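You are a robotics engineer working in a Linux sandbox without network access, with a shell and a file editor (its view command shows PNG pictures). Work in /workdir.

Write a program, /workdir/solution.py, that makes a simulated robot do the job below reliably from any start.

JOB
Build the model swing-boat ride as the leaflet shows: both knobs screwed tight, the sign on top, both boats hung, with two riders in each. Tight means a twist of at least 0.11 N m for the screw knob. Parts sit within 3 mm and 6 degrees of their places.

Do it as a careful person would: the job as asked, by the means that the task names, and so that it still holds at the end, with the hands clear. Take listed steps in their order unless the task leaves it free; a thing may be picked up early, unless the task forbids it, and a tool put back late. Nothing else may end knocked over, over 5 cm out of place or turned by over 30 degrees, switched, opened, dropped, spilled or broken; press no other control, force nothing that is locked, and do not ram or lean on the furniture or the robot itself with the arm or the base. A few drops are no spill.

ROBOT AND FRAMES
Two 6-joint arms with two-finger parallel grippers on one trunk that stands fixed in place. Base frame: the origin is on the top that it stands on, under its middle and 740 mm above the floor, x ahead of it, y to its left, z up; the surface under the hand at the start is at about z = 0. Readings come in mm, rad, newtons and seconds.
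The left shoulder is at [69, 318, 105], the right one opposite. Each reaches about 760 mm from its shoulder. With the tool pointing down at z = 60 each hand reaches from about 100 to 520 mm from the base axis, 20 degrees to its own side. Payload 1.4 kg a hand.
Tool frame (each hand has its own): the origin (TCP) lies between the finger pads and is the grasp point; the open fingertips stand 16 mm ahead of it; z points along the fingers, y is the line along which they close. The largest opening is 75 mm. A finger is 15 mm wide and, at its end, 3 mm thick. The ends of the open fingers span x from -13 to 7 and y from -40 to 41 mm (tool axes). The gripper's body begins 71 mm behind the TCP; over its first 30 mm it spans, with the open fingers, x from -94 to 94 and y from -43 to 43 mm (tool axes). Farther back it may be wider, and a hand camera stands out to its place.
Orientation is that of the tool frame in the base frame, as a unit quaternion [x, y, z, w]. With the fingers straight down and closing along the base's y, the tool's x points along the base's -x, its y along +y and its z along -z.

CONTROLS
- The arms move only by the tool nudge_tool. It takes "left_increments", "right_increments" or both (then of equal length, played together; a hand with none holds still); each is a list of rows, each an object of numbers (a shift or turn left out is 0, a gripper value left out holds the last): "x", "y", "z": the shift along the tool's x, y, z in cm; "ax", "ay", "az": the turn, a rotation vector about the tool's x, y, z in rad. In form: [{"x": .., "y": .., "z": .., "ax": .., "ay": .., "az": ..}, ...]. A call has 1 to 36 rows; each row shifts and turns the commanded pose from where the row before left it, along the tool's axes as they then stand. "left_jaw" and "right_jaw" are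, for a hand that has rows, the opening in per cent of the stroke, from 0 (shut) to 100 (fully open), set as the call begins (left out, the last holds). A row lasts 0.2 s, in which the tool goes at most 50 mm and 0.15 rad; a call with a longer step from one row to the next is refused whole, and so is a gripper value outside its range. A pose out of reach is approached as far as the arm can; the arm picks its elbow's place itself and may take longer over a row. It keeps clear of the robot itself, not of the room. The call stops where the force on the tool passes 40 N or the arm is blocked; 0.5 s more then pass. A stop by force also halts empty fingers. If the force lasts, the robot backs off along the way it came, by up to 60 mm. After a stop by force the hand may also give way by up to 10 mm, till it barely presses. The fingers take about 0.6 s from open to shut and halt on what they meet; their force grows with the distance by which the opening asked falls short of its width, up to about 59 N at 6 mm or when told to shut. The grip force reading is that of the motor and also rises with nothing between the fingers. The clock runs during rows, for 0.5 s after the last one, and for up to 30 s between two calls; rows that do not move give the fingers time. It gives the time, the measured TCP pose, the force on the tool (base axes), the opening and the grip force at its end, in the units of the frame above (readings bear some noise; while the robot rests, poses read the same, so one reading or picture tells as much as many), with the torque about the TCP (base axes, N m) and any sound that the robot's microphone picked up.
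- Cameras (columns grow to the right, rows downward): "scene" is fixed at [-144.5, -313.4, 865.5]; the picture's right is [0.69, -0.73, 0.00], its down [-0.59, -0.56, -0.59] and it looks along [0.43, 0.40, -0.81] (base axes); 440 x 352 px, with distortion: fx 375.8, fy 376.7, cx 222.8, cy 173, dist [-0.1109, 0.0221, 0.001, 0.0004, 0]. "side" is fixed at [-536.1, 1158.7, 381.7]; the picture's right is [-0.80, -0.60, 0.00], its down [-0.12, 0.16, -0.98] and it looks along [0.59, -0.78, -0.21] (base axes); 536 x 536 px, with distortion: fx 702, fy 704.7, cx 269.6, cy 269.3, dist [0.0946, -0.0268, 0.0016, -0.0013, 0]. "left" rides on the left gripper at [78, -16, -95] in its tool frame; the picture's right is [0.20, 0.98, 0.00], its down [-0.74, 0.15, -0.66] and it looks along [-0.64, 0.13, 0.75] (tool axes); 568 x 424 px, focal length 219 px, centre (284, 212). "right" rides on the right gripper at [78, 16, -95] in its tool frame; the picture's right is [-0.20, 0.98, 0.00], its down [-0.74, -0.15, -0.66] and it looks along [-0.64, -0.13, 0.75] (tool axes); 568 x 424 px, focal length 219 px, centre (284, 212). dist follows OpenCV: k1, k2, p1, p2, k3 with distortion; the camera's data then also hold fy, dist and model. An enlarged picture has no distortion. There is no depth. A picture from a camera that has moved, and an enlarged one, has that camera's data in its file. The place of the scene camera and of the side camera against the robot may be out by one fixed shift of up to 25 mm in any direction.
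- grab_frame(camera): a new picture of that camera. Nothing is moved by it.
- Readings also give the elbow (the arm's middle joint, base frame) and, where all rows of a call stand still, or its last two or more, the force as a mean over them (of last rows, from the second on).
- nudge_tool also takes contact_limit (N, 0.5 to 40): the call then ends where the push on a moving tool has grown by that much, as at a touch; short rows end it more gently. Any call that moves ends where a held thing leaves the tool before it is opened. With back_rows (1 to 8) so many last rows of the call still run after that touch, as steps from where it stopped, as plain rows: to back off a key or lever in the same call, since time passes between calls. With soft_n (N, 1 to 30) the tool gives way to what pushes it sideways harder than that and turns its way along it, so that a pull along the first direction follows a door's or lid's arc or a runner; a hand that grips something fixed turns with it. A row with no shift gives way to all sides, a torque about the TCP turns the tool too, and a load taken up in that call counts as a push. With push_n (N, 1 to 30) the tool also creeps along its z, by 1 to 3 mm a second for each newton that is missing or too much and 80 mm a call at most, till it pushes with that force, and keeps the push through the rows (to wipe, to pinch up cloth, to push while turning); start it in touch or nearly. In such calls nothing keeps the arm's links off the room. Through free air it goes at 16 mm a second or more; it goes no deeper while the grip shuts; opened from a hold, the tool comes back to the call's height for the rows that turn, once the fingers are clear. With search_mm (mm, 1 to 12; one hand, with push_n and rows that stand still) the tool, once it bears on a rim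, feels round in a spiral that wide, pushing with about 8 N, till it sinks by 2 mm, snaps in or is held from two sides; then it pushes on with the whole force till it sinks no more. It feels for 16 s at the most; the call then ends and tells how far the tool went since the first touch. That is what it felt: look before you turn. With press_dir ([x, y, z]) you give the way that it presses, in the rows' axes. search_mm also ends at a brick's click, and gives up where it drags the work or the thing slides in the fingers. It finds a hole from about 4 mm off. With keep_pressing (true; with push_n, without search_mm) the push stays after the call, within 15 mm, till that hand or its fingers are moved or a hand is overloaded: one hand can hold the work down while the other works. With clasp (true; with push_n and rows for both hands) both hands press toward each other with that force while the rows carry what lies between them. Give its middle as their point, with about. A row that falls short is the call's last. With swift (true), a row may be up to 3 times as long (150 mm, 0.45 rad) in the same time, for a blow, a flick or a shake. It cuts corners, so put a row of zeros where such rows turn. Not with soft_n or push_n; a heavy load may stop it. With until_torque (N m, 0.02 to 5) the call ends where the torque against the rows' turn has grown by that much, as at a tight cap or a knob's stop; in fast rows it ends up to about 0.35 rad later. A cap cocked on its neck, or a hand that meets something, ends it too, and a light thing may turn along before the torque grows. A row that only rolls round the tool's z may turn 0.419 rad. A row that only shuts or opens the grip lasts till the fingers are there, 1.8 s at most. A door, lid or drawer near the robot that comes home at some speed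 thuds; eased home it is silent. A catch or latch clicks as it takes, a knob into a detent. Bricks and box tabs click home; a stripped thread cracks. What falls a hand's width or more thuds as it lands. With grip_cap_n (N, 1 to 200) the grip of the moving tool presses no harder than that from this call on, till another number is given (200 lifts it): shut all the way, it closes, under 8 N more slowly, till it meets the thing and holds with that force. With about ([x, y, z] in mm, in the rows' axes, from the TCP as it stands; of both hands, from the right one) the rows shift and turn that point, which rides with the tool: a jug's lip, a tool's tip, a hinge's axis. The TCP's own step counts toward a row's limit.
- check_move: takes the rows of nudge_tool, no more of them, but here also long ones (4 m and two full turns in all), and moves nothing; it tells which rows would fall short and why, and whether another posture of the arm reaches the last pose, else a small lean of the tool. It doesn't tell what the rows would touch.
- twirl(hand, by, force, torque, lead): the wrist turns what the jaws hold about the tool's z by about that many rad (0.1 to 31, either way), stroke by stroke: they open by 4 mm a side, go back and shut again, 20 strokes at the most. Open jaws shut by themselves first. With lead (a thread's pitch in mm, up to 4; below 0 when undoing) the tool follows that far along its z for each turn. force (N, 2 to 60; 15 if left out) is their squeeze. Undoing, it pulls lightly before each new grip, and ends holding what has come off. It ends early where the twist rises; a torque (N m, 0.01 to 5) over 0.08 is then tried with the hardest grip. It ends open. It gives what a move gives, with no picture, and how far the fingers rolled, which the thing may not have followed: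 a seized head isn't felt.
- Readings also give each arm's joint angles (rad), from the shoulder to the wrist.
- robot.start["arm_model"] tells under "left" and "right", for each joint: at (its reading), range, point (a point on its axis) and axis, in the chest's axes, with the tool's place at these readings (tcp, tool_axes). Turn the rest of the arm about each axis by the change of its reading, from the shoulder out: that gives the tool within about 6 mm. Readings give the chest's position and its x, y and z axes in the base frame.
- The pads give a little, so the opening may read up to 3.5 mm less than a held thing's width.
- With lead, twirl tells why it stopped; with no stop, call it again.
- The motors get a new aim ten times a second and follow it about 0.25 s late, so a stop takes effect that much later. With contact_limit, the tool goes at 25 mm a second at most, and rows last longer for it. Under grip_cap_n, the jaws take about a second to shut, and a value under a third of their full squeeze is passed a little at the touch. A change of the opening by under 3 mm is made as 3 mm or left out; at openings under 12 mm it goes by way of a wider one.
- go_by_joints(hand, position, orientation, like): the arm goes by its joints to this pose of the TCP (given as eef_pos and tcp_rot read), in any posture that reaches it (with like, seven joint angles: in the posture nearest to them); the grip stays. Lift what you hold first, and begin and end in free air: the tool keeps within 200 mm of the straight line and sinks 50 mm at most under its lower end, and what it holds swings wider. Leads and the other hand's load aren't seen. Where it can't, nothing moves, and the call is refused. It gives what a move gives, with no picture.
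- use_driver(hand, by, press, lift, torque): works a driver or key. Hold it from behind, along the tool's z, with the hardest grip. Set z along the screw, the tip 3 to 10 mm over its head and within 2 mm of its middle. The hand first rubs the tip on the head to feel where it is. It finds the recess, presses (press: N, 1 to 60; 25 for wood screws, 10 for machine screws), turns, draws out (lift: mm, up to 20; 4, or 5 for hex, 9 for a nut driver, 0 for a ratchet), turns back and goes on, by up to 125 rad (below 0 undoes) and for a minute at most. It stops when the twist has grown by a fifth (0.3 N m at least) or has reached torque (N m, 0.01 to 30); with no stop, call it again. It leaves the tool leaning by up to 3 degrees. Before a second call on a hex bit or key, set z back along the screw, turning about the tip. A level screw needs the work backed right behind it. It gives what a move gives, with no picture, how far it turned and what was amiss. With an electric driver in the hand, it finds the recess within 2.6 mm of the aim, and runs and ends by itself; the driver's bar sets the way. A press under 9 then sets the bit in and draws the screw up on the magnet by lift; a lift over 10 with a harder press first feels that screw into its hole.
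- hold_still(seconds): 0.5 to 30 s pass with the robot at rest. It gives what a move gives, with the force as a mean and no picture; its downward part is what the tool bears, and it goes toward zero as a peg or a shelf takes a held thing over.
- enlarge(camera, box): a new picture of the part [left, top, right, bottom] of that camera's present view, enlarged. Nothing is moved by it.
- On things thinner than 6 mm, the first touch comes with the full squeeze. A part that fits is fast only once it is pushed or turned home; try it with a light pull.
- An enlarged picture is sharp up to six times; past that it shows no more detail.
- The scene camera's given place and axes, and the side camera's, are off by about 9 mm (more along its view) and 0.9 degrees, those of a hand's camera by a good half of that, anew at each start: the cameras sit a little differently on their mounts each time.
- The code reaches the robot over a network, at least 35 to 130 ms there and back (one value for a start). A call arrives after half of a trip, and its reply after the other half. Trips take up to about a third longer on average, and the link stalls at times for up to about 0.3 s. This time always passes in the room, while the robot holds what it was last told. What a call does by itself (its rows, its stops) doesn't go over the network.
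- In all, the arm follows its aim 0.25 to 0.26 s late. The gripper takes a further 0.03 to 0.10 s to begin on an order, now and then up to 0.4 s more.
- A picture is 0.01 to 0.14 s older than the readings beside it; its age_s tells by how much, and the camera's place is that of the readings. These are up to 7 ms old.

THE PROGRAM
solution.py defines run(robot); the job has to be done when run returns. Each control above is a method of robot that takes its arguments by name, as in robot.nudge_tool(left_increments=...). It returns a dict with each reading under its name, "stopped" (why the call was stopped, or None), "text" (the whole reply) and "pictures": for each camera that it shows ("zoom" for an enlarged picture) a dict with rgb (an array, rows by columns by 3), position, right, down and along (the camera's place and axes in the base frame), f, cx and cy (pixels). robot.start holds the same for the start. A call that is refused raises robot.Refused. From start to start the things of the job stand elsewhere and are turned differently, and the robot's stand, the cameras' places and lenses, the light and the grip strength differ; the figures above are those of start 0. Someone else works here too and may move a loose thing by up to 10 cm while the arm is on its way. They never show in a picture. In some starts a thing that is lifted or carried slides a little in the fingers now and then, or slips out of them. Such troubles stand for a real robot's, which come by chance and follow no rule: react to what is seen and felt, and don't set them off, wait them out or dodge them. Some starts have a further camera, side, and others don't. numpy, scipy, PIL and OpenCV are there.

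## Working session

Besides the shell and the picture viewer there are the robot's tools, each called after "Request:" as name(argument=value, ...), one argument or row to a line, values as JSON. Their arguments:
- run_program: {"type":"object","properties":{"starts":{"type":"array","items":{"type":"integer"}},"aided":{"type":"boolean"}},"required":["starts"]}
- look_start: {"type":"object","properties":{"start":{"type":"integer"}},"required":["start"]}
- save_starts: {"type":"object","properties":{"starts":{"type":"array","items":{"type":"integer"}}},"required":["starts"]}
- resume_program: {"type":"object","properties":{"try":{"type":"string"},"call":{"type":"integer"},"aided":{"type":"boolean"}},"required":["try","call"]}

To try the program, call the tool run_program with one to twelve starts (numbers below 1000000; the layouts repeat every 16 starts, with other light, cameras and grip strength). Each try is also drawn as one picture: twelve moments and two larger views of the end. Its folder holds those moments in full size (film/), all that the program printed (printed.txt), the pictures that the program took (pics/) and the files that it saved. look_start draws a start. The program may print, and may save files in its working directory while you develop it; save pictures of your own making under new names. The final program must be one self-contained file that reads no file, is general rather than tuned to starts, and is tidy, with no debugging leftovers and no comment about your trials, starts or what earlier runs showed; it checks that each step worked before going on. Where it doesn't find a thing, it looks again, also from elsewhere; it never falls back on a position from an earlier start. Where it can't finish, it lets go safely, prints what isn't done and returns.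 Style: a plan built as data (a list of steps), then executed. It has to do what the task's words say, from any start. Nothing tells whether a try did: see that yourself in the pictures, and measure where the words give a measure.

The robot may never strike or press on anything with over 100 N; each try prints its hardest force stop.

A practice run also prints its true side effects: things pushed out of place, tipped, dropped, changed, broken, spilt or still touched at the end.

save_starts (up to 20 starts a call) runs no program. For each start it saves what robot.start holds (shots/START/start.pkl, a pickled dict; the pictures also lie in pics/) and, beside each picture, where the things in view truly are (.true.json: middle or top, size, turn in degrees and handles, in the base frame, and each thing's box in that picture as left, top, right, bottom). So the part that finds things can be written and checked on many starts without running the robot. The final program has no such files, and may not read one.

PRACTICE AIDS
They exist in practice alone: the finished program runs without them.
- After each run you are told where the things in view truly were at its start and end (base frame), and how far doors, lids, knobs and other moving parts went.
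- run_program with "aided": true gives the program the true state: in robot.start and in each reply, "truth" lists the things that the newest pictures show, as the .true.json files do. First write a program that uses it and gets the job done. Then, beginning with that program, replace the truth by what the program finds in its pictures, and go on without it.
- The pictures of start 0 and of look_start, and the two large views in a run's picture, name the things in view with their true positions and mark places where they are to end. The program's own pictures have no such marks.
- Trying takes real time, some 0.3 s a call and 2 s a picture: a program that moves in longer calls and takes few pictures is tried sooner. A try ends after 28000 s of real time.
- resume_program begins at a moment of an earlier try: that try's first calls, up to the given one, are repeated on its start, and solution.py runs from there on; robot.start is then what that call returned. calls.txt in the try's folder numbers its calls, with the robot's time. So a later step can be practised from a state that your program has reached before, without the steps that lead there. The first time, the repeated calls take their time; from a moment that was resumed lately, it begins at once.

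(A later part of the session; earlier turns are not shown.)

```bash
cd /workdir/dev; cat p6_arm.py p7_plan.py p8_act.py
```

```text
# ---------------------------------------------------------------- the arms

STROKE = 75.0
OFFSET_DOUBT = np.radians([2.5, 0.6, 0.7, 2.5, 1.3, 1.4])
SLACK = np.radians([0.14, 0.03, 0.0, 0.03, 0.075, 0.055])
SAG = np.radians([0, 0.2, -0.05, 0.33, 0.7, 0]) / 100
FRICTION = np.radians([0.27, 0.6, 0.5, 0.5, 0.4, 0.37])
STIFFNESS = 1000 * np.array([80, 80, 80, 12, 10, 10])
GRIPPER_MIDDLE = (-40, 0, -90)
ELBOW_LIMIT = np.radians(152)
ROW_KEYS = ("x", "y", "z", "ax", "ay", "az")


class Arm:
    """An arm's readings, its last command, and where its tool truly is by the errors learnt from pictures."""

    def __init__(self, world, name, start):
        self.world, self.name = world, name
        self.kin = Kinematics(start["arm_model"][name], start["chest position"])
        self.kin.high[2] = min(self.kin.high[2], ELBOW_LIMIT)
        self.mount = Body(world, "mount", None, None, pose(self.kin.points[0]), spread(10, 6, 4, 0.4, 1.2))
        self.offsets, self.stray = world.grow(OFFSET_DOUBT), world.grow(np.zeros(6))
        self.q, self.slack, self.band = None, np.zeros(6), FRICTION
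        self.cache, self.held = (None, None), None
        self.fingers = [Body(world, "finger", finger_shape(side), self, np.eye(4), spread()) for side in SIDES]
        self.read(start)
        self.command = self.aim = self.q
        lens = start["pictures"][name]
        mounted = inverse(self.kin.forward(self.q)[0]) @ camera_pose(lens)
        self.camera = Body(world, "camera", camera_shape(), self, mounted, spread(4, 4, 9, 0.6, 0.6, 0.6))
        self.camera.gains = np.ones(3)
        self.lens = Picture(lens, self.camera)
        self.palm = Body(world, "palm", palm_shape(), self, np.eye(4), spread())

    def read(self, reply):
        T = pose(reply[self.name + "_eef_pos"], Rotation.from_quat(reply[self.name + "_tcp_rot"]).as_matrix())
        q = self.kin.solve(T)
        if q is None:
            q = np.array(reply[self.name + "_joint angles"])[JOINTS]
        if self.q is not None and abs(q - self.q).max() > 0.002:
            self.slack = np.clip(self.slack - (q - self.q), -SLACK, SLACK)
            self.forget(0.08, min(0.9, np.exp(-4 * abs(q - self.q).max())))
        self.q, self.width = q, reply[self.name + "_gripper_width"]
        self.force = np.array(reply[self.name + "_contact_force"])
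        self.grip_force = reply[self.name + "_finger_force"]
        for finger, side in zip(self.fingers, SIDES):
            finger.local = shift(y=side * self.width / 2)

    @contextlib.contextmanager
    def supposing(self, q):
        """Within this, the arm counts as standing in another posture."""
        actual, self.q = self.q, q
        try:
            yield
        finally:
            self.q = actual

    def forget(self, degrees, kept=0.0):
        """Lets the joints' passing errors fade; new ones of this size take their place."""
        world, slots = self.world, self.stray
        world.state[slots] *= kept
        world.doubt[slots, :] *= kept
        world.doubt[:, slots] *= kept
        world.doubt[slots, slots] += np.eye(6) * np.radians(degrees) ** 2 * (1 - kept ** 2)

    def error(self, q):
        """True less read joint angles, leaving out what passes."""
        return self.world.state[self.offsets] - SAG * self.kin.jacobian(q, None, GRIPPER_MIDDLE)[2]

    def frames(self):
        key = self.q.tobytes() + self.world.state[self.mount.slots.start:self.stray.stop].tobytes() + self.mount.local.tobytes()
        if self.cache[0] != key:
            self.cache = key, self.chain(self.q, self.slack + self.world.state[self.stray])
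        return self.cache[1]

    def chain(self, q, passing=0.0):
        """True tool pose, joint axes and joint points at these readings."""
        T, axes, points = self.kin.forward(q + self.error(q) + passing)
        M = self.mount.pose @ shift(*-self.kin.points[0])
        return M @ T, axes @ M[:3, :3].T, apply(M, points)

    @property
    def pose(self):
        return self.frames()[0]

    def motions(self):
        _, axes, points = self.frames()
        G = self.mount.motions()
        G[:, self.offsets] = G[:, self.stray] = np.vstack([np.cross(points, axes).T, axes.T])
        return G

    def rides_on(self, other):
        return self is other

    def joints_for(self, T):
        """Readings at which the tool truly stands at T; None out of reach."""
        q = self.kin.solve(pose(self.kin.points[0]) @ inverse(self.mount.pose) @ T)
        return None if q is None else q - self.error(q)

    def joints_near(self, T):
        """The same for a pose close by, where the errors just seen still hold."""
        there, here = self.joints_for(T), self.joints_for(self.pose)
        if there is None or here is None:
            raise Setback(f"the {self.name} arm is out of reach")
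        return self.q + there - here

    def lead(self, force, point):
        """How far the command has to lead the soft joints for a point riding on the tool to push with this force."""
        return force @ self.kin.jacobian(self.q, None, apply(inverse(self.pose), point))[:3] / STIFFNESS

    def rows(self, commands):
        """Rows of nudge_tool that lead the command through these joint angles."""
        rows = []
        for q in np.clip(commands, self.kin.low + 0.012, self.kin.high - 0.012):
            A, B = self.kin.forward(self.command)[0], self.kin.forward(q)[0]
            way, self.command = gap(A, B), q
            count = int(max(np.linalg.norm(way[:3]) / 48, np.linalg.norm(way[3:]) / 0.145)) + 1
            for k in range(count):
                step = inverse(between(A, B, k / count)) @ between(A, B, (k + 1) / count)
                rows.append(dict(zip(ROW_KEYS, np.r_[step[:3, 3] / 10, turn_of(step)].tolist())))
        return rows

    def balls(self, q):
        """Centres and radii of balls that cover the arm (first rows) and the gripper (last four)."""
        T, _, points = self.kin.forward(q)
        joints = np.vstack([points[0] * [1, 1, 0], points[1:4], apply(T, self.kin.wrist)])
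        links = [np.linspace(a, b, count, endpoint=False) for a, b, count in zip(joints, joints[1:], (2, 6, 6, 2))]
        gripper = apply(T, [(-44, 0, -150), (-44, 0, -80), (-8, 0, -18), (88, 0, -112)])
        return np.vstack([*links, gripper]), np.r_[50, 50, [36] * 14, 38, 76, 64, 36]

    def posted(self, azimuth, radius, height, tilt, roll=0):
        """A tool pose given round the arm's own base."""
        foot = pose(self.kin.points[0] * [1, 1, 0]) @ spin(Z, azimuth)
        return foot @ tool_pose((radius, 0, height), 0, tilt) @ spin(Z, roll)

    def levers(self, q):
        """About how far (mm) the hand goes for a radian of each joint."""
        return np.linalg.norm(self.kin.jacobian(q)[:3], axis=0) * 0.6 + 60


# ---------------------------------------------------------------- planning

MAST = np.linspace((0, 0, 0), (-90, 15, 300), 8), 45.0


class Setback(Exception):
    """A step did not work out; the message says how."""


class Grip:
    """A way to hold a thing: the pads, `bite` mm ahead of the TCP, close on a point of it."""

    def __init__(self, point, azimuth, tilt, bite, width, opening, merit=0.0):
        self.point, self.azimuth, self.tilt = np.array(point, float), azimuth, tilt
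        self.width, self.opening, self.merit = width, opening, merit
        self.pose = tool_pose(point, azimuth, tilt) @ shift(z=-bite)


class Space:
    """The free room round one arm, with everything else standing as it does now."""

    def __init__(self, arm, other, fixtures, skip=()):
        self.arm = arm
        bodies = [body for body in arm.world.bodies if body.shape and body.found and body not in skip and not body.rides_on(arm)]
        self.obstacles = [(body.shape, body.pose) for body in bodies] + fixtures
        self.middles = np.array([apply(T, shape.middle) for shape, T in self.obstacles])
        self.radii = np.array([shape.radius for shape, _ in self.obstacles])
        centres, radii = other.balls(other.q) if other else (np.zeros((0, 3)), [])
        self.robot = np.vstack([centres, MAST[0]]), np.r_[radii, np.full(len(MAST[0]), MAST[1])]
        self.load = arm.held and arm.held not in skip and (arm.held.shape, arm.held.local)

    def hand_room(self, T, width, cap):
        arm = self.arm
        moving = [(finger.shape, shift(y=side * width / 2)) for finger, side in zip(arm.fingers, SIDES)]
        moving += [(arm.palm.shape, np.eye(4)), (arm.camera.shape, arm.camera.local)] + ([self.load] if self.load else [])
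        for shape, local in moving:
            A = T @ local
            gaps = np.linalg.norm(self.middles - apply(A, shape.middle), axis=1) - self.radii - shape.radius
            for k in np.flatnonzero(gaps < cap):
                cap = apart(*self.obstacles[k], shape, A, cap)
                if cap <= 0:
                    return cap
        return cap

    def arm_room(self, q):
        """Distance of the arm from the robot's other parts and of its links from the things."""
        centres, radii = self.arm.balls(q)
        between_balls = lambda a, ra, b, rb: (np.linalg.norm(a[:, None] - b, axis=2) - ra[:, None] - rb).min()
        room = min(between_balls(centres[2:], radii[2:], *self.robot),
                   between_balls(centres[-4:], radii[-4:], centres[:7], radii[:7]), 30)
        links = centres[3:-4]
        for k in np.flatnonzero(np.linalg.norm(self.middles[:, None] - links, axis=2).min(1) < self.radii + 50):
            shape, T = self.obstacles[k]
            room = min(room, shape.distance(apply(inverse(T), links), 70) - 40)
        return room

    def room(self, q, width, cap):
        if self.arm.kin.room(q) < 0.015:
            return -1.0
        cap = min(cap, self.arm_room(q))
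        return cap if cap <= 0 else self.hand_room(self.arm.chain(q)[0], width, cap)

    def passable(self, a, b, width, margin):
        """Whether the straight way between two postures keeps the margin."""
        length = abs(b - a) @ self.arm.levers(a)
        done = 0.0
        while done < length:
            room = self.room(a + (b - a) * done / length, width, margin + 20)
            if room < margin:
                return False
            done += max(5.0, 1.5 * (room - margin / 2))
        return True

    def route(self, goal, width):
        """Postures that lead from the present one to the goal; two trees grow toward each other."""
        start, kin = self.arm.q, self.arm.kin
        ends = min(self.room(q, width, 25) for q in (start, goal))
        random = np.random.default_rng(0)
        for margin in (min(14.0, 0.8 * ends), min(7.0, 0.6 * ends)):
            trees = [[start]], [[goal]]
            if self.passable(start, goal, width, margin):
                return [goal]
            for trial in range(250):
                own, other = trees[trial % 2], trees[1 - trial % 2]
                path = own[random.integers(len(own))]
                T = self.arm.chain(path[-1])[0]
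                step = random.normal([0, 0, 60], [45, 45, 40]) * random.uniform(0.4, 1.6)
                q = self.arm.joints_for(pose(step) @ T @ spin(Y, -random.uniform(-10, 25)))
                if q is None:
                    continue
                q = np.clip(q, kin.low + 0.06, kin.high - 0.06)
                if self.room(q, width, margin + 1) < margin or not self.passable(path[-1], q, width, margin):
                    continue
                own.append(path + [q])
                for meeting in sorted(other, key=lambda p: -self.arm.chain(p[-1])[0][2, 3])[:2]:
                    if self.passable(q, meeting[-1], width, margin):
                        whole = own[-1] + meeting[::-1]
                        return self.shortened(whole[::-1] if trial % 2 else whole, width, margin)[1:]
        raise Setback(f"the {self.arm.name} arm finds no free way")

    def shortened(self, path, width, margin):
        for skip in range(len(path) - 2, 0, -1):
            if self.passable(path[skip - 1], path[skip + 1], width, margin):
                del path[skip]
        return path

    def merit(self, poses, widths, least):
        """How good a series of tool poses is by its room, or None where one can't be taken."""
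        postures = [self.arm.joints_for(T) for T in poses]
        joint_room = min(self.arm.kin.room(q) for q in postures)
        if joint_room < 0.05:
            return None
        room = 8.0
        for q, width in zip(postures, widths):
            room = self.room(q, width, room)
            if room < least:
                return None
        stretch = max(0.0, 0.9 - min(q[2] for q in postures))
        return np.log(room) + np.log(min(joint_room, 0.22)) / 2 - stretch


def grips_for(kind):
    """The ways in which each kind of part can be held."""
    all_round = range(0, 360, 10)
    if kind == "frame":
        return [Grip((0, 0, 124), a, t, 6, 27, 46, -abs(t) / 50) for a in (0, 180) for t in range(-30, 51, 5)]
    if kind == "beam":
        return [Grip((0, 0, 0), a, t, 8, 18, 40, -abs(t) / 80) for a in (0, 180) for t in range(-35, 51, 5)]
    if kind == "knob":
        return [Grip((0, 0, 15), a, t, 8, 26, 46, -abs(t - 10) / 60) for a in all_round for t in range(-30, 51, 10)]
    if kind == "sign":
        return ([Grip((0, 0, 20), a, t, 4, 6, 30, -abs(t) / 80) for a in (0, 180) for t in range(-35, 56, 5)]
                + [Grip((0, 0, 16), a, t, 5, 68, STROKE, -0.7 - abs(t) / 80) for a in (90, 270) for t in range(-35, 56, 5)])
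    if kind == "boat":
        return [Grip((0, 0, 128), a, t, 10, 7.6, 17, -abs(t) / 80) for a in (90, 270) for t in range(-35, 61, 5)]
    return [Grip((0, 0, 14), a, t, 11, 18, 27, -abs(t) / 200) for a in all_round for t in range(-35, 76, 5)]


# ---------------------------------------------------------------- moving and looking

FULL_GRIP = 200
STANDING = spread(1, 1, 0.05, 0.02, 0.02, 1)


class Hands:
    """The robot's controls, wrapped so that every reply and picture goes into the world's state."""

    def __init__(self, robot):
        self.robot, self.world, self.shapes = robot, World(), kit_shapes()
        self.arms = [Arm(self.world, name, robot.start) for name in ("left", "right")]
        for kind, count in KIT.items():
            for _ in range(count):
                Body(self.world, kind, self.shapes[kind], None, np.eye(4), spread()).found = False
        self.fixtures = [(Shape([box((-400, 900), (-1100, 1100), (-50, 0), "")], spacing=300), np.eye(4))]

    def things(self, *kinds):
        return [body for body in self.world.bodies if body.found and body.kind in (kinds or self.shapes)]

    def other(self, arm):
        return self.arms[arm is self.arms[0]]

    def space(self, arm, skip=()):
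        return Space(arm, self.other(arm), self.fixtures, skip)

    def call(self, control, **arguments):
        reply = getattr(self.robot, control)(**arguments)
        for arm in self.arms:
            arm.read(reply)
        return reply

    def send(self, arm, commands, **options):
        """Leads the arm's command through these joint angles, a row each."""
        rows = arm.rows(commands)
        for first in range(0, len(rows), 36):
            reply = self.call("nudge_tool", **{arm.name + "_increments": rows[first:first + 36]}, **options)
            if reply["stopped"] or any("out of reach" in key for key in reply):
                arm.command = arm.aim = arm.q
                raise Setback(f"the {arm.name} arm stopped: {reply['stopped'] or 'out of reach'}")
        arm.aim = arm.q

    def follow(self, arm, postures, pace=30.0, free=True):
        """Goes through the postures at about `pace` mm a row; each joint's command leads by its friction."""
        commands, here, aim = [], arm.q, arm.q if free else arm.aim
        for q in postures:
            rates = [arm.kin.jacobian(p) @ (q - aim) for p in (aim, q, (aim + q) / 2)]
            far = max(max(np.linalg.norm(rate[:3]), 300 * np.linalg.norm(rate[3:])) for rate in rates)
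            step = q - here
            way = np.sign(step) * (abs(step) > 0.001)
            commands += list(np.linspace(aim, q, int(far / pace) + 2)[1:] + way * arm.band)
            here = aim = q
        self.send(arm, commands)
        arm.aim, short = aim, (arm.command - way * arm.band - arm.q) * (abs(step) > 0.002)
        if free and abs(short).max() > 0.03:
            arm.command = arm.command - short
        elif free:
            arm.command = arm.command - 0.4 * short
            arm.band = np.clip(arm.band + 0.1 * short * way * (abs(step) > 0.01), 0.3 * FRICTION, 2 * FRICTION)

    def glide(self, arm, T, pace=6.0, free=True):
        """Takes the tool straight to a pose nearby."""
        start, step = arm.pose, gap(arm.pose, T)
        count = int(max(np.linalg.norm(step[:3]) / 15, np.linalg.norm(step[3:]) / 0.1)) + 1
        self.follow(arm, [arm.joints_near(between(start, T, (k + 1) / count)) for k in range(count)], pace, free)

    def travel(self, arm, T, skip=()):
        goal = arm.joints_for(T)
        if arm.kin.room(goal) < 0.015:
            raise Setback(f"the {arm.name} arm can't reach there")
        route = self.space(arm, skip).route(goal, arm.width)
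        before = ([arm.q] + route)[-2]
        near = 45 / max(abs(goal - before) @ arm.levers(goal), 45)
        if near < 1 or len(route) > 1:
            self.follow(arm, route[:-1] + [goal + (before - goal) * min(near, 0.9)])
        self.follow(arm, [goal], 12)

    def jaw(self, arm, opening, cap=FULL_GRIP):
        self.send(arm, [arm.command], grip_cap_n=cap, **{arm.name + "_jaw": float(np.clip(100 * opening / STROKE, 0, 100))})

    def view(self, arm):
        return Picture(self.robot.grab_frame(camera=arm.name)["pictures"][arm.name], arm.camera)

    def zoom(self, arm, point, radius):
        """An enlarged picture of a ball round a point."""
        seen, size = apply(inverse(arm.camera.pose), point), arm.lens.size
        half = size / size[1] * np.clip(radius * arm.lens.f / max(seen[2], 40), size[1] / 12, 150)
        middle = np.clip(arm.lens.project(seen), half, size - half)
        frame = np.r_[middle - half, middle + half].round().astype(int).tolist()
        return Picture(self.robot.enlarge(camera=arm.name, box=frame)["pictures"]["zoom"], arm.camera)

    def study(self, pictures, extra=()):
        """Updates the world from pictures; gives how well each thing in view matched."""
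        match = self.world.fit(pictures, self.things() + list(extra))
        self.last, self.last_scene = pictures, [self.world.scene(p.camera.pose) for p in pictures]
        return match
```

```bash
cd /workdir/dev; cat p8a_find.py p8b_scout.py
```

```text
# ---------------------------------------------------------------- finding things

KIT = {"base": 1, "board": 2, "frame": 2, "beam": 1, "boat": 2, "knob": 2, "rider": 4, "sign": 1}
# Kind: search step (mm), step and span of its turn (degrees), the colour that gives it away.
SEARCH = {"base": (8, 5, 180, "lawn"), "board": (10, 5, 180, "wood"), "frame": (4, 8, 180, "red"),
          "beam": (4, 3, 180, "yellow"), "boat": (4, 8, 180, "orange"), "knob": (3, 360, 360, "blue"),
          "sign": (3, 10, 180, "white"), "rider": (2.5, 360, 360, "blue")}
FLAT = "base", "board"
SURE = 0.58, 0.72
AREA = (60, 560), (-440, 760)


def grid(step, area=AREA):
    return np.stack(np.meshgrid(*(np.arange(low, high, step) for low, high in area)), -1).reshape(-1, 2)


class Skin:
    """Points spread evenly over a shape's coloured faces, with their normals and colours."""

    def __init__(self, shape):
        count = 900 if shape.radius > 130 else 260
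        solids = [solid for solid in shape.solids if solid.colour in COLOURS]
        triangles = np.vstack([solid.triangles for solid in solids])
        areas = np.linalg.norm(np.cross(triangles[:, 1] - triangles[:, 0], triangles[:, 2] - triangles[:, 0]), axis=1)
        pick = np.searchsorted(np.cumsum(areas) / areas.sum(), (np.arange(count) + 0.5) / count)
        a, b = np.sqrt(np.arange(count) * 0.7549 % 1), np.arange(count) * 0.5698 % 1
        points = np.einsum("nk,nkj->nj", np.c_[1 - a, a * (1 - b), a * b], triangles[pick])
        normals = np.vstack([solid.normals for solid in solids])[pick]
        colours = np.concatenate([[solid.colour] * len(solid.triangles) for solid in solids])[pick]
        bare = np.all([solid.depth(points + 0.3 * normals) > 0 for solid in shape.solids], axis=0)
        self.points, self.normals, self.colours = points[bare], normals[bare], colours[bare]


def shadow(picture, scene):
    """Marks the pixels that the shapes cover."""
    covered = np.zeros(picture.size[::-1], np.uint8)
    for shape, T in scene:
        for solid in shape.solids:
            corners = apply(T, solid.corners)
            if corners[:, 2].max() > 20:
                pixels = picture.project(np.maximum(corners, [-np.inf, -np.inf, 8]))
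                cv2.fillConvexPoly(covered, cv2.convexHull(pixels.round().astype(np.int32)), 1)
    return covered


def floor_points(picture, height):
    """Where each pixel's ray meets a level plane (far away where it doesn't)."""
    C = picture.camera.pose
    rays = picture.rays(grid(1, [(0, size) for size in picture.size])) @ C[:3, :3].T
    return (C[:3, 3] + rays * (height - C[2, 3]) / np.minimum(rays[:, 2:], -1e-3)).reshape(*picture.size[::-1], 3)


class Evidence:
    """What one picture's colours say for and against a kind of thing standing somewhere."""

    def __init__(self, picture, shape, covering, boards):
        self.picture, self.skin, self.view = picture, Skin(shape), inverse(picture.camera.pose)
        self.names, self.layers = np.unique(self.skin.colours, return_inverse=True)
        cover, wood = (shadow(picture, [(body.shape, self.view @ body.pose) for body in bodies]) for bodies in (covering, boards))
        levels = [cv2.morphologyEx(likeness(picture.rgb, name), cv2.MORPH_CLOSE, np.ones((5, 5))) for name in self.names]
        levels = np.array([cv2.GaussianBlur(level, (0, 0), 1.0) for level in levels])
        telling = np.array([wood | (name != "white") for name in self.names]) * (1 - cover)
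        worth = 0.6 * levels + 1.4 * np.max(levels * telling, axis=0) - 0.8 + 1e-4
        self.worth = np.pad(worth * telling, ((0, 0), (1, 1), (1, 1)))

    def read(self, points, layers):
        """Above 0 for each point that has its colour, below 0 if not; 0 where the picture tells nothing."""
        seen = apply(self.view, points)
        pixels = np.clip(self.picture.project(seen) + 1.5, 0, self.picture.size + 1).astype(int)
        return self.worth[layers, pixels[..., 1], pixels[..., 0]] * (seen[..., 2] > 30)

    def weigh(self, spots, T):
        """For the thing at T, shifted to each spot: its matching area, that as a share, and the share in view."""
        points, normals = apply(T, self.skin.points), self.skin.normals @ T[:3, :3].T
        facing = np.maximum(unit(self.picture.camera.pose[:3, 3] - spots - points.mean(0)) @ normals.T, 0)
        used = facing.max(0) > 0
        facing, worth = facing[:, used], self.read(spots[:, None] + points[used], self.layers[used])
        matching, whole = np.sum(facing * worth, 1), facing.sum(1)
        return matching, matching / whole, np.sum(facing * (worth != 0), 1) / whole


class Finder(Hands):
    """Finds the kit's things in the hands' pictures."""

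    def calibrate(self, picture, arm):
        """Learns a camera's colour cast from the grey table, and from the fingers where it sits on its hand."""
        spots, rgb = floor_points(picture, 0)[..., :2], picture.rgb
        table = np.all((spots > np.array(AREA)[:, 0]) & (spots < np.array(AREA)[:, 1] - [100, 0]), axis=2)
        table &= (np.ptp(rgb, axis=2) < 0.33 * rgb.max(2)) & (rgb.max(2) > 0.35) & (rgb.max(2) < 0.9)
        if table.sum() > 2000:
            gains = np.clip(GREY / np.median(rgb[table] / rgb[table][:, 1:2], axis=0), 0.8, 1.25)
            arm.camera.gains, picture.rgb = arm.camera.gains * gains, (rgb * gains).astype(np.float32)
        start, fits = self.world.save(), []
        for ahead in (-12, 0, 12, 20):
            self.world.restore(start)
            arm.camera.local = arm.camera.local @ shift(z=ahead)
            fits.append((sum(self.world.fit([picture], arm.fingers).values()), self.world.save()))
        self.world.restore(max(fits, key=lambda fit: fit[0])[1])

    def floor(self, spots):
        """Height of what a thing would stand on at each spot (x, y)."""
        heights = np.zeros(len(spots))
        for board in self.things("board"):
            local = apply(inverse(board.pose), np.c_[spots, heights])
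            heights[np.all(abs(local[:, :2]) < board.shape.high[:2], axis=1)] = BOARD_TOP
        return heights

    def evidence(self, picture, body):
        covering = [other for other in self.world.bodies if other.shape and other.found and other is not body
                    and (other.kind not in FLAT or other.kind == body.kind)]
        return Evidence(picture, body.shape, covering, self.things(*FLAT))

    def guesses(self, picture, body, area):
        """Poses at which a thing would cover patches of its own colours, the best first."""
        shape, (step, turn_step, span, telltale) = body.shape, SEARCH[body.kind]
        evidence, spots = self.evidence(picture, body), grid(step, area)
        spots = np.c_[spots, self.floor(spots) * (body.kind not in FLAT)]
        if body.kind not in FLAT:
            spots = spots[np.linalg.norm(spots - picture.camera.pose[:3, 3], axis=1) < 2.5 * picture.f]
            spots = spots[(spots[:, 2] > 0) | (len(self.things("board")) == KIT["board"])]
        middle = next(solid for solid in shape.solids if solid.colour == telltale).middle
        rest = shift(z=14) if body.kind == "beam" else np.eye(4)
        rest = pose(-apply(rest, middle) * [1, 1, 0]) @ rest
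        near = np.c_[circle(4, 4), np.zeros(4)] + apply(rest, middle)
        spots = spots[evidence.read(spots[:, None] + near, list(evidence.names).index(telltale)).max(1) > 0]
        if not len(spots):
            return []
        rests = [spin(Z, yaw) @ rest for yaw in range(-180, span - 180, turn_step)]
        matching, share, shown = np.transpose([evidence.weigh(spots, T) for T in rests], (1, 0, 2))
        matching[(share < 0.35 * shown) | (shown < 0.55)], found = 0, []
        while matching.max() > 0 and len(found) < 3:
            way, k = np.unravel_index(matching.argmax(), matching.shape)
            found.append(pose(spots[k]) @ rests[way]);self.score[found[-1].tobytes()]=share[way,k],shown[way,k]
            matching[:, np.linalg.norm(spots - spots[k], axis=1) < 0.7 * shape.radius] = 0
        return found

    def adopt(self, picture, body, guess, least, anew=True):
        """Tries a thing at a guessed pose; it stays there if its outline then matches the picture's edges this well."""
        world, start, fits = self.world, self.world.save(), []
        if any(apart(other.shape, other.pose, body.shape, shift(z=6) @ guess, 5) < -4 for other in self.things()
               if other is not body and (other.kind in FLAT) == (body.kind in FLAT)):
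            return False
        natural = body.pose if body.found else spin(Z, -90)
        ways = sorted((guess, guess @ spin(Z, 180)), key=lambda T: -T[:3, 0] @ natural[:3, 0])
        for T in ways if body.kind == "boat" else ways[:1]:
            if anew:
                body.put(None, T, spread(60, 60, 3 if body.kind == "beam" else 0.05, 0.02, 0.02, 15), pose(T[:3, 3]))
            body.found = True
            world.anchor(picture, body, T, SEARCH[body.kind][0] * (1 if body.kind in FLAT else 0.6))
            fits.append((world.fit([picture], [body]).get(body, 0), world.save()))
            self.trials.append((body.kind,body.pose,fits[-1][0],*self.score.get(guess.tobytes(),(0,0))))
            world.restore(start)
        match, fitted = max(fits, key=lambda fit: fit[0])
        world.restore(fitted if match > least else start)
        if match > least:
            body.sightings = 1
        return match > least

    def discover(self, picture, kinds):
        """Looks through a picture for the things of these kinds that are not yet found."""
        for kind in kinds:
            for body in [body for body in self.world.bodies if body.kind == kind and not body.found]:
                if not any(self.adopt(picture, body, T, SURE[kind in FLAT]) for T in self.guesses(picture, body, AREA)):
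                    break

    def confirm(self, picture, body, match):
        """Where a thing matched poorly, seeks it round its place; it counts as lost if its colours are gone from there."""
        if match > SURE[body.kind in FLAT] - 0.1:
            body.sightings += 1
            return
        _, (share,), (shown,) = self.evidence(picture, body).weigh(np.zeros((1, 3)), body.pose)
        if shown < 0.6 or np.linalg.norm((inverse(picture.camera.pose) @ body.pose)[:3, 3]) > 2.3 * picture.f:
            return
        area = np.clip(body.pose[:2, 3:] + [-125, 125], *np.array(AREA).T[..., None])
        least = max(SURE[body.kind in FLAT], match + 0.15)
        if not any(self.adopt(picture, body, T, least) for T in self.guesses(picture, body, area)):
            body.found = share > -0.15 * shown and (match > 0.3 or body.sightings > 1)


# ---------------------------------------------------------------- choosing where to look from

STANCES = (190, 205, 15), (250, 215, 20), (220, 290, 35)
PARKED = {"left": (80, 230, 250, 30), "right": (-50, 230, 250, 30)}


class Scout(Finder):
    """Takes the hands' cameras to where they show the most."""

    def rise(self, arm):
        T = arm.pose
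        across = np.cross(unit((T[:3, 3] - arm.kin.points[0]) * [1, 1, 0]), Z)
        self.follow(arm, [arm.joints_for(pose(T[:3, 3] + Z * up, turn(across * np.radians(tilt)) @ T[:3, :3]))
                          for up, tilt in ((20, 0), (50, 8), (80, 18), (115, 30))], 15)

    def park(self, arm):
        self.travel(arm, arm.posted(*PARKED[arm.name]))

    def sight(self, arm, points):
        """How well (0 to 1) the hand's camera shows each point."""
        C = arm.camera.pose
        seen = apply(inverse(C), points)
        distance = np.linalg.norm(seen, axis=1)
        clear = arm.lens.holds(arm.lens.project(seen), 22) & (seen[:, 2] > 30)
        clear[clear] = cast(unit(seen[clear]), self.world.scene(C))[0] > distance[clear] - 6
        return clear * np.minimum(350 / distance, 1) ** 2

    def vantages(self, arm, worth, least=16):
        """Free poses round the arm's own base, each with what its view is worth, the best first."""
        space, rated = self.space(arm), []
        for azimuth, stance, roll in itertools.product(range(-60, 76, 15), STANCES, (0, -35, 35, -70, 70)):
            T = arm.posted(azimuth, *stance, roll)
            q = arm.joints_for(T)
            if arm.kin.room(q) > 0.04:
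                with arm.supposing(q):
                    rated.append((worth(arm) * (1 - abs(roll) / 700), T, q))
        rated.sort(key=lambda entry: -entry[0])
        return ((value, T) for value, T, q in rated if space.room(q, arm.width, least + 1) >= least)

    def views(self, arms, interest, most):
        """Yields an arm and its picture from one vantage after another; interest rates spots (x, y) on the table."""
        cells, visited = grid(30), []
        points, fresh = np.c_[cells, np.full(len(cells), BASE_TOP + 3)], np.ones(len(cells))
        for _ in range(most):
            weights = interest(cells) * fresh
            wanted = weights > 0
            offers = [(value, T, arm) for arm in arms for value, T in itertools.islice(
                (offer for offer in self.vantages(arm, lambda arm: self.sight(arm, points[wanted]) @ weights[wanted])
                 if all(np.linalg.norm(gap(offer[1], old) * [1, 1, 1, 150, 150, 150]) > 80 for old in visited)), 1)]
            if not offers:
                return
            _, T, arm = max(offers, key=lambda offer: offer[0])
            visited.append(T)
            self.travel(arm, T)
            fresh *= 1 - 0.75 * self.sight(arm, points)
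            yield arm, self.view(arm)

    def cover(self, bodies, cells, margin=10):
        """Which spots lie under or beside these things."""
        near = np.zeros(len(cells), bool)
        for body in bodies:
            local = apply(inverse(body.pose), np.c_[cells, np.zeros(len(cells))])[:, :2]
            near |= np.all(abs(local) < body.shape.high[:2] + margin, axis=1)
        return near

    def interest(self, cells):
        """Where a look may help: at things seen only once, and wherever a missing thing could be."""
        weights = 3.0 * self.cover([body for body in self.things() if body.sightings < 2], cells, 25)
        if len(self.things("board")) < KIT["board"]:
            weights += 0.5 * ~self.cover(self.things(*FLAT), cells) * (abs(cells[:, 0] - 310) < 170)
        if len(self.things()) < sum(KIT.values()):
            weights += 0.05 + self.cover(self.things("board"), cells)
        return weights

    def scan(self, picture, extra=()):
        """Follows the known things in a picture, mends those that don't match, and finds new ones."""
        match = self.study([picture], extra)
        for body in self.things():
            if body in match:
                self.confirm(picture, body, match[body])
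        self.discover(picture, KIT)
        self.report(picture,match)

    def survey(self):
        """Learns both arms' errors on the base, then finds every thing of the kit."""
        left, right = self.arms
        base = next(body for body in self.world.bodies if body.kind == "base")
        for arm in self.arms:
            self.rise(arm)
        self.fixtures.append((Shape([box((200, 900), (-500, 900), (0, 175), "")], spacing=100), np.eye(4)))
        between_arms = lambda cells: np.exp(-np.sum(((cells - [280, 180]) / [130, 170]) ** 2, 1))
        on_base = lambda cells: self.cover([base], cells, 25)
        for arm, interest in ((left, between_arms), (right, on_base)):
            for count, (_, picture) in enumerate(self.views([arm], interest, 6)):
                if count == 0:
                    self.calibrate(picture, arm)
                if any(self.adopt(picture, base, T, 0.72, arm is left) for T in self.guesses(picture, base, AREA)):
                    self.report(picture,{})
                    break
            else:
                raise Setback(f"the {arm.name} camera does not find the base")
            for _, picture in self.views([left], on_base, 2) if arm is left else [(arm, picture)]:
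                self.scan(picture, arm.fingers)
        for arm, picture in self.views(self.arms, self.interest, 14):
            self.scan(picture, arm.fingers)
            if sum(body.sightings > 1 for body in self.things()) == sum(KIT.values()):
                break
        if len(self.things("board")) < KIT["board"]:
            raise Setback("the boards with the parts are not found")
        far = max(apply(board.pose, board.shape.corners)[:, 0].max() for board in self.things("board"))
        self.fixtures[-1] = Shape([box((0, 100), (-250, 600), (0, 300), "")], spacing=100), shift(far + 10) @ spin(Y, 25)
```

```bash
cd /workdir/dev; cat p9_steps.py p9a_build.py devlib.py ld.py x17.py
```

```text
# ---------------------------------------------------------------- handling the parts

IN_HAND = spread(0.8, 0.3, 0.8, 0.5, 0.6, 0.5)
CREEP = spread(0.8, 0.12, 0.8, 0.25, 0.7, 0.25)
TURNS = {"frame": (0, 180), "beam": (0, 180), "sign": (0,), "boat": (0,),
         "knob": range(0, 360, 10), "rider": range(0, 360, 10)}
LIFT = {"frame": 30, "beam": 25, "sign": 30, "boat": 25, "knob": 25, "rider": 35}


class Handler(Scout):
    """Picks things up and lets them go."""

    def options(self, arm, thing, stations, widths):
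        """The merit of each grip with which the arm can have the thing at all these poses."""
        space, found = self.space(arm, [thing]), {}
        for grip in grips_for(thing.kind):
            merit = space.merit([T @ grip.pose for T in stations], [getattr(grip, name) for name in widths], 1.0)
            if merit is not None:
                found[grip.azimuth, grip.tilt, grip.width] = merit, grip
        return found

    def choose(self, arm, thing, stations):
        """The best grip for taking the thing to the stations, and the thing's turn there; None if there is none."""
        picks = self.options(arm, thing, [thing.pose, shift(z=LIFT[thing.kind]) @ thing.pose], ["opening"] * 2)
        places = self.options(arm, thing, stations, ["opening"] + ["width"] * (len(stations) - 1))
        pairs = [(merit + grip.merit + places[key][0], grip, turned) for (azimuth, *rest), (merit, grip) in picks.items()
                 for turned in TURNS[thing.kind] for key in [((azimuth + turned) % 360, *rest)] if key in places]
        return max(pairs, key=lambda pair: pair[0], default=None)

    def reach(self, arm, thing, grip, hover):
        """Brings the open fingers round the thing."""
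        self.jaw(arm, grip.opening)
        self.travel(arm, shift(z=hover) @ thing.pose @ grip.pose)
        for height in (hover / 3, 0):
            self.look(arm, [(apply(thing.pose, grip.point), 40)])
            self.glide(arm, shift(z=height) @ thing.pose @ grip.pose)
        self.look(arm, [(apply(thing.pose, grip.point), 35)])

    def pick(self, arm, thing, grip):
        self.reach(arm, thing, grip, LIFT[thing.kind])
        self.jaw(arm, 0)
        if not grip.width - 4 < arm.width < grip.width + 2:
            raise Setback(f"the fingers missed the {thing.kind}")
        off = apply(inverse(arm.pose) @ thing.pose, grip.point)[1]
        thing.put(arm, arm.pose @ shift(y=-off) @ inverse(arm.pose) @ thing.pose, IN_HAND, arm.pose)
        arm.held = thing
        self.glide(arm, shift(z=LIFT[thing.kind]) @ arm.pose, 4)
        thing.loosen(IN_HAND, arm.pose)
        return self.look(arm, [(apply(thing.pose, thing.shape.middle), thing.shape.radius)], overhead=True)

    def carry(self, arm, T, pace=6.0, free=True):
        """Takes the held thing straight to a pose nearby."""
        self.glide(arm, T @ inverse(arm.held.local), pace, free)

    def lean_to(self, arm, *poses, pace=2.5):
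        """Aims the held thing at these poses in turn; it stays behind where it meets something."""
        self.follow(arm, [arm.joints_near(T @ inverse(arm.held.local)) for T in poses], pace, False)

    def watch(self, arm, point, radius, shaken=0.0):
        """Looks at a spot after a move in which the held thing may have slid or touched."""
        if arm.held:
            arm.held.loosen(CREEP * (0.3 + 2 * shaken), arm.pose)
        if shaken:
            arm.forget(0.2 * shaken)
            self.things("base")[0].loosen(STANDING * shaken)
        return self.look(arm, [(point, radius)], overhead=True)

    def settle(self, arm, T, point, tolerance, tries=5):
        """Brings the held thing to a pose, till its point is within the tolerance (mm across, mm up, degrees turned)."""
        for _ in range(tries):
            miss = apply(arm.held.pose, point) - apply(T, point)
            turned = np.degrees(gap(T, arm.held.pose)[5])
            if np.all(abs(np.r_[np.linalg.norm(miss[:2]), miss[2], turned]) < tolerance):
                break
            self.carry(arm, T)

    def stir(self, arm, T, force, sway, twist):
        """Pushes the held thing down toward a pose while it sways (mm) and twists (degrees) less and less."""
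        lead, commands = arm.lead(-force * Z, T[:3, 3]), []
        for row in range(30):
            size, phase = min(1, (row + 1) / 3, (29 - row) / 12), 2 * np.pi * row
            stirred = T @ shift(size * sway * np.sin(phase / 7), size * sway * np.sin(phase / 9.5))
            q = arm.joints_near(stirred @ spin(Z, size * twist * np.sin(phase / 8.2)) @ inverse(arm.held.local))
            commands.append(q + lead * min(1, (row + 2) / 18))
        self.send(arm, commands)

    def let_go(self, arm, opening, parent, doubt):
        thing, arm.held = arm.held, None
        self.send(arm, [(arm.command + arm.q) / 2, arm.q])
        thing.put(parent, thing.pose, doubt)
        self.jaw(arm, opening)

    def withdraw(self, arm):
        """Takes the open fingers clear of what they stand round."""
        space, T = self.space(arm), arm.pose

        def worth(end):
            rooms = [space.room(arm.joints_for(between(T, end, k / 4)), arm.width, 14) for k in range(1, 5)]
            return 3 * min(rooms) + sum(rooms) - 10 * np.linalg.norm(gap(T, end)[3:])

        self.glide(arm, max((shift(z=up) @ T @ shift(z=-back) @ spin(Y, -tilt)
                             for up, back in ((0, 38), (18, 26), (30, 12), (38, 0), (-8, 38)) for tilt in (0, 8, 16, -8)),
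                            key=worth))


# ---------------------------------------------------------------- fitting the parts

class Builder(Handler):
    """Each routine begins with the part held over its place, and ends with it still held, in its place."""

    def offset(self, arm, place, point=(0, 0, 0)):
        """How far a point of the held thing is from where it belongs, in the place's axes."""
        return apply(inverse(place()) @ arm.held.pose, point) - point

    def tuck(self, arm, place, half, depth, tilt, roll):
        """Feeds a tenon into its slot: a tilted corner finds the slot's walls, then the part is set upright."""
        def at(along, across, height, part=1.0, ways=None):
            u, w = ways or best
            corner = half[0] * u + half[1] * w - depth * Z
            leaning = turn(np.cross(Z, u * tilt + w * roll) * np.radians(part))
            return place() @ pose(corner + along * u + across * w + (depth + height) * Z, leaning) @ shift(*-corner)

        def worth(ways):
            poses = [at(*spot, ways=ways) @ inverse(arm.held.local) for spot in ((-5, -3, 4), (3, 2.5, -4.5))]
            merit = space.merit(poses, [arm.width] * 2, 0.5)
            return -np.inf if merit is None else merit

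        space, (length, width) = self.space(arm, [arm.held]), half[2]
        best = max(((s * length, t * width) for s in SIDES for t in SIDES), key=worth)
        corner = half[0] * best[0] + half[1] * best[1] - depth * Z
        sunk = lambda: depth - self.offset(arm, place, corner)[2]
        for dip in (1.8, 2.6, 1.2, 3.4, 2.2, 1.5):
            self.carry(arm, at(-5, -3, 4))
            self.watch(arm, place()[:3, 3], half[0] + 22, 0.3)
            self.settle(arm, at(-5, -3, 2.5), corner, (1.3, 1.3, 0.6))
            self.lean_to(arm, at(-5, -3, -dip), at(-3, 3.5, -dip - 0.5), at(3, 2.5, -4.5), pace=1.5)
            o=[self.offset(arm, place, corner)-depth*Z]
            if sunk() > 1.2:
                self.lean_to(arm, at(3, 0.5, -5, 0), at(2, 0, -9, 0))
                o+=[self.offset(arm, place, corner)-depth*Z]
                if sunk() < 6.5:
                    self.stir(arm, at(1.5, 0, -9, 0), 0.5, 1.5, 1.8)
                    o+=[self.offset(arm, place, corner)-depth*Z]
            if sunk() > 5.5:
                self.lean_to(arm, place())
                self.stir(arm, place(), 1.5, 1, 1)
                self.watch(arm, place()[:3, 3], half[0] + 22, 1)
                print(*[x.round(1) for x in o],rel(arm.held,place()))
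                if self.offset(arm, place)[2] < 2.5:
                    return
            else: print(*[x.round(1) for x in o])
            self.glide(arm, shift(z=max(0.0, sunk()) + 4) @ arm.pose, 3, False)
        raise Setback(f"the {arm.held.kind} does not go into its slot")

    def fit_frame(self, arm, place):
        self.tuck(arm, place, (30, 6, (Y, X)), TENON_DEPTH, 6, 7)

    def fit_sign(self, arm, place):
        self.tuck(arm, place, (12, 3, (X, Y)), TAB_DEPTH, 9, 9)

    def hang_boat(self, arm, place):
        """Brings the hook in over the bar from behind and lowers it between the collars."""
        hook = PIVOT * Z
        for behind, above, pace in ((28, 17, 10), (0, 16, 5)):
            self.carry(arm, place() @ shift(0, behind, above), pace)
            self.watch(arm, apply(place(), hook), 45)
            self.settle(arm, place() @ shift(0, behind, above), hook, (1.5, 2, 2))
        self.settle(arm, place() @ shift(z=4), hook, (0.8, 1.5, 2))
        self.lean_to(arm, place() @ shift(z=-0.7))
        self.watch(arm, apply(place(), hook), 45, 0.3)
        print(self.offset(arm, place, hook),rel(arm.held,place()))

    def swung(self, boat, amount=1.0):
        boat.loosen(spread(0.3, 0.1, 0.1, 3, 0.7, 1) * amount, boat.pose @ shift(z=PIVOT))

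    def seat_rider(self, arm, place, boat):
        """Slips the tilted rider's low edge into the seat and sets it upright; the hanging boat follows."""
        def at(ahead, height, part=1.0, way=None):
            u = best if way is None else way
            leaning = turn(np.cross(Z, u) * np.radians(12 * part))
            return place() @ pose(ahead * u + (SEAT_DEPTH + height) * Z, leaning) @ shift(*-8.8 * u)

        def worth(way):
            poses = [at(*spot, way=way) @ inverse(arm.held.local) for spot in ((4, 5), (10, -3.5))]
            merit = space.merit(poses, [arm.width] * 2, 0.5)
            return -np.inf if merit is None else merit

        space = self.space(arm, [arm.held])
        best = max((unit(np.r_[way, 0]) for way in circle(1, 12)), key=worth)
        for _ in range(8):
            self.carry(arm, at(4.5, 5), 10)
            self.swung(boat)
            self.watch(arm, apply(place(), SEAT_DEPTH * Z), 30)
            self.settle(arm, at(4.5, 2.2), 8.8 * best, (0.6, 0.8, 5), 6)
            self.lean_to(arm, at(5, -1), at(10, -3.5), pace=1.5)
            self.lean_to(arm, at(10, -4.5, 0.5), at(9.5, -7, 0), pace=1.5)
            self.swung(boat, 2)
            self.watch(arm, apply(place(), SEAT_DEPTH * Z), 30, 0.3)
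            off = self.offset(arm, place)
            print(rel(arm.held,place()))
            if off[2] < SEAT_DEPTH - 3.8 and np.linalg.norm(off[:2]) < 3.5:
                return
            self.glide(arm, shift(z=SEAT_DEPTH - off[2] + 5) @ arm.pose, 3, False)
        raise Setback("the rider does not go into its seat")


# ================= dev
import pickle,sys,types,os,time
np.set_printoptions(precision=2,suppress=True,linewidth=200)
NAMES={'ride base':('base',0),'a-frame':('frame',20),'cross beam':('beam',34),'swing boat':('boat',20),'rider doll':('rider',20),'ride sign':('sign',20),'screw knob':('knob',20),'frame board':('board',0),'boat board':('board',0)}
class Spy:
    Refused=None;log=None
    def __init__(s,r,n=0): s.r=r;s.n=n;s.start=r.start;s.Refused=r.Refused;s.truth=r.start.get('truth');s.last=s.start0=r.start
    def __getattr__(s,k):
        f=getattr(s.r,k)
        def g(**kw):
            s.n+=1;r=f(**kw)
            if s.log is not None: s.log.append((k,kw,r))
            if r.get('truth'): s.truth=r['truth']
            if 'time' in r: s.last=r
            for key in r:
                if 'sound' in key or 'reach' in key or 'heard' in key: print('   #',s.n,key,r[key])
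            if r.get('stopped'): print('   #',s.n,'STOPPED',r['stopped'])
            return r
        return g
def _mod():
    m=sys.modules.get(__name__) or types.ModuleType(__name__)
    for k,v in list(globals().items()):
        if isinstance(v,type) and v.__module__==__name__: setattr(m,k,v)
    sys.modules[__name__]=m
def checkpoint(B,tag):
    _mod();r=B.robot;B.robot=None;last=getattr(B,'last',None);B.last=None;B.last_scene=None
    pickle.dump((B,r.n),open(f'ck_{r.n}_{tag}.pkl','wb'));B.robot=r;B.last=last;print('== checkpoint',tag,r.n,'t',r.last['time'])
def restore(robot,path):
    _mod();B,n=pickle.load(open(path,'rb'));B.robot=Spy(robot,n);B.__class__=Builder if 'Builder' in globals() else Handler
    return B
def overlay(pic,scene,scale=1):
    im=(pic.rgb*255).clip(0,255).astype(np.uint8).copy()
    for sh,T in scene:
        P=apply(T,sh.points[outline(pic,sh,T,scene,300)[0]])
        for q in pic.project(P): cv2.circle(im,tuple((q*16).round().clip(-1e6,1e6).astype(int).tolist()),10,(0,255,255) if sh.solids[0].colour!='green' else (255,0,255),-1,cv2.LINE_AA,4)
    return im
def snap(B,arm,tag,pictures=None):
    for k,p in enumerate(B.last): cv2.imwrite(f'd{B.robot.n:04d}_{k}_{tag}.jpg',overlay(p,B.last_scene[k])[...,::-1])
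def fmt(e): return f'{e[:3]} {np.degrees(e[3:])}'
def mt(m): return ' '.join(f'{b.kind}:{v:.2f}' for b,v in m.items())
def truth(B,name): return [(t['centre'],t.get('yaw'),t.get('tilt')) for t in B.robot.truth if t['name']==name]
def true_things(st):
    tr={t['name']:t for t in st};T=lambda t:shift(*t['centre'][:2])@spin(Z,t['yaw']);FB,BB=T(tr['frame board']),T(tr['boat board'])
    L=[('board',FB),('board',BB),('base',T(tr['ride base']))]+[('frame',FB@shift(x,75,20)) for x in(70,-30)]+[('knob',FB@shift(x,-40,20)) for x in(70,-30)]+[('beam',FB@shift(0,-110,34))]
    return L+[('boat',BB@shift(x,70,20)) for x in(-70,30)]+[('rider',BB@shift(x,-100,20)) for x in(-85,-30,25,80)]+[('sign',BB@shift(0,-35,20))]
def aligned(B,TT):
    if not B.things('base'): return TT
    P=B.things('base')[0].pose;T=[T for k,T in TT if k=='base'][0]
    if abs(wrap(np.radians(heading(P)-heading(T))))>1.6: P=P@spin(Z,180)
    return [(k,P@inverse(T)@x) for k,x in TT]
def err(kind,P,TT):
    T=min((T for k,T in TT if k==kind),key=lambda T:np.linalg.norm(T[:3,3]-P[:3,3]));a=heading(P)-heading(T)
    return '(%d,%d)'%(round(np.linalg.norm(T[:3,3]-P[:3,3])),0 if kind in('knob','rider') else round((a+180)%360-180 if kind=='boat' else (a+90)%180-90))
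def note(*a): open('notes.txt','a').write(' '.join(map(str,a))+'\n')
def _report(B,p,m):
    TT=aligned(B,true_things(B.robot.start0['truth']))
    note('#',B.robot.n,mt(m),'\n      ',*[f'{k}{err(k,P,TT)}{m:.2f}/{s:.2f}/{sh:.1f}' for k,P,m,s,sh in B.trials]);B.trials.clear()
    cv2.imwrite(f'd{B.robot.n:04d}_scan.jpg',overlay(p,B.world.scene(p.camera.pose))[...,::-1])
Hands.report=_report;Hands.trials=[];Hands.score={}
def rel(thing,G): return fmt(gap(np.eye(4),inverse(G)@thing.pose))
def peek(B,arm,point,radius,tag):
    B.last=[B.zoom(arm.name,point,radius)];B.last_scene=[B.world.scene(arm.camera.pose)];snap(B,arm,tag)
def side(B,point,half=45,cam='side'):
    d=B.robot.start0['pictures'][cam];p=apply(inverse(camera_pose(d)),point);c=p[:2]/p[2]*d['f']+[d['cx'],d['cy']]
    r=B.robot.enlarge(camera=cam,box=[int(v) for v in np.r_[c-half,c+half]]);cv2.imwrite(f'd{B.robot.n:04d}_1_{cam}.jpg',r['pictures']['zoom']['rgb'][...,::-1])
import sys,types,pickle,glob,os
os.system('cd /workdir/dev; cat p[0-9]*_*.py devlib.py > /tmp/lib.py')
m=types.ModuleType('<run_path>');sys.modules['<run_path>']=m;exec(compile(open('/tmp/lib.py').read(),'/tmp/lib.py','exec'),m.__dict__)
globals().update({k:v for k,v in m.__dict__.items() if not k.startswith('__')})
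def ck(p): return pickle.load(open(glob.glob('/workdir/runs/'+p)[0],'rb'))[0]
def run(robot):
    t0=time.time();S=Spy(robot);S.log=[('start',None,robot.start)];B=Scout(S)
    try: B.survey()
    except Setback as e: print('SETBACK',e)
    TT=aligned(B,true_things(robot.start['truth']))
    print(S.n,round(time.time()-t0),len(B.things()),*[f'{b.kind[:3]}{err(b.kind,b.pose,TT)}{"!"*(b.sightings<2)}' for b in B.things()])
    pickle.dump(S.log,open('log.pkl','wb'));S.log=None;checkpoint(B,'survey')
```

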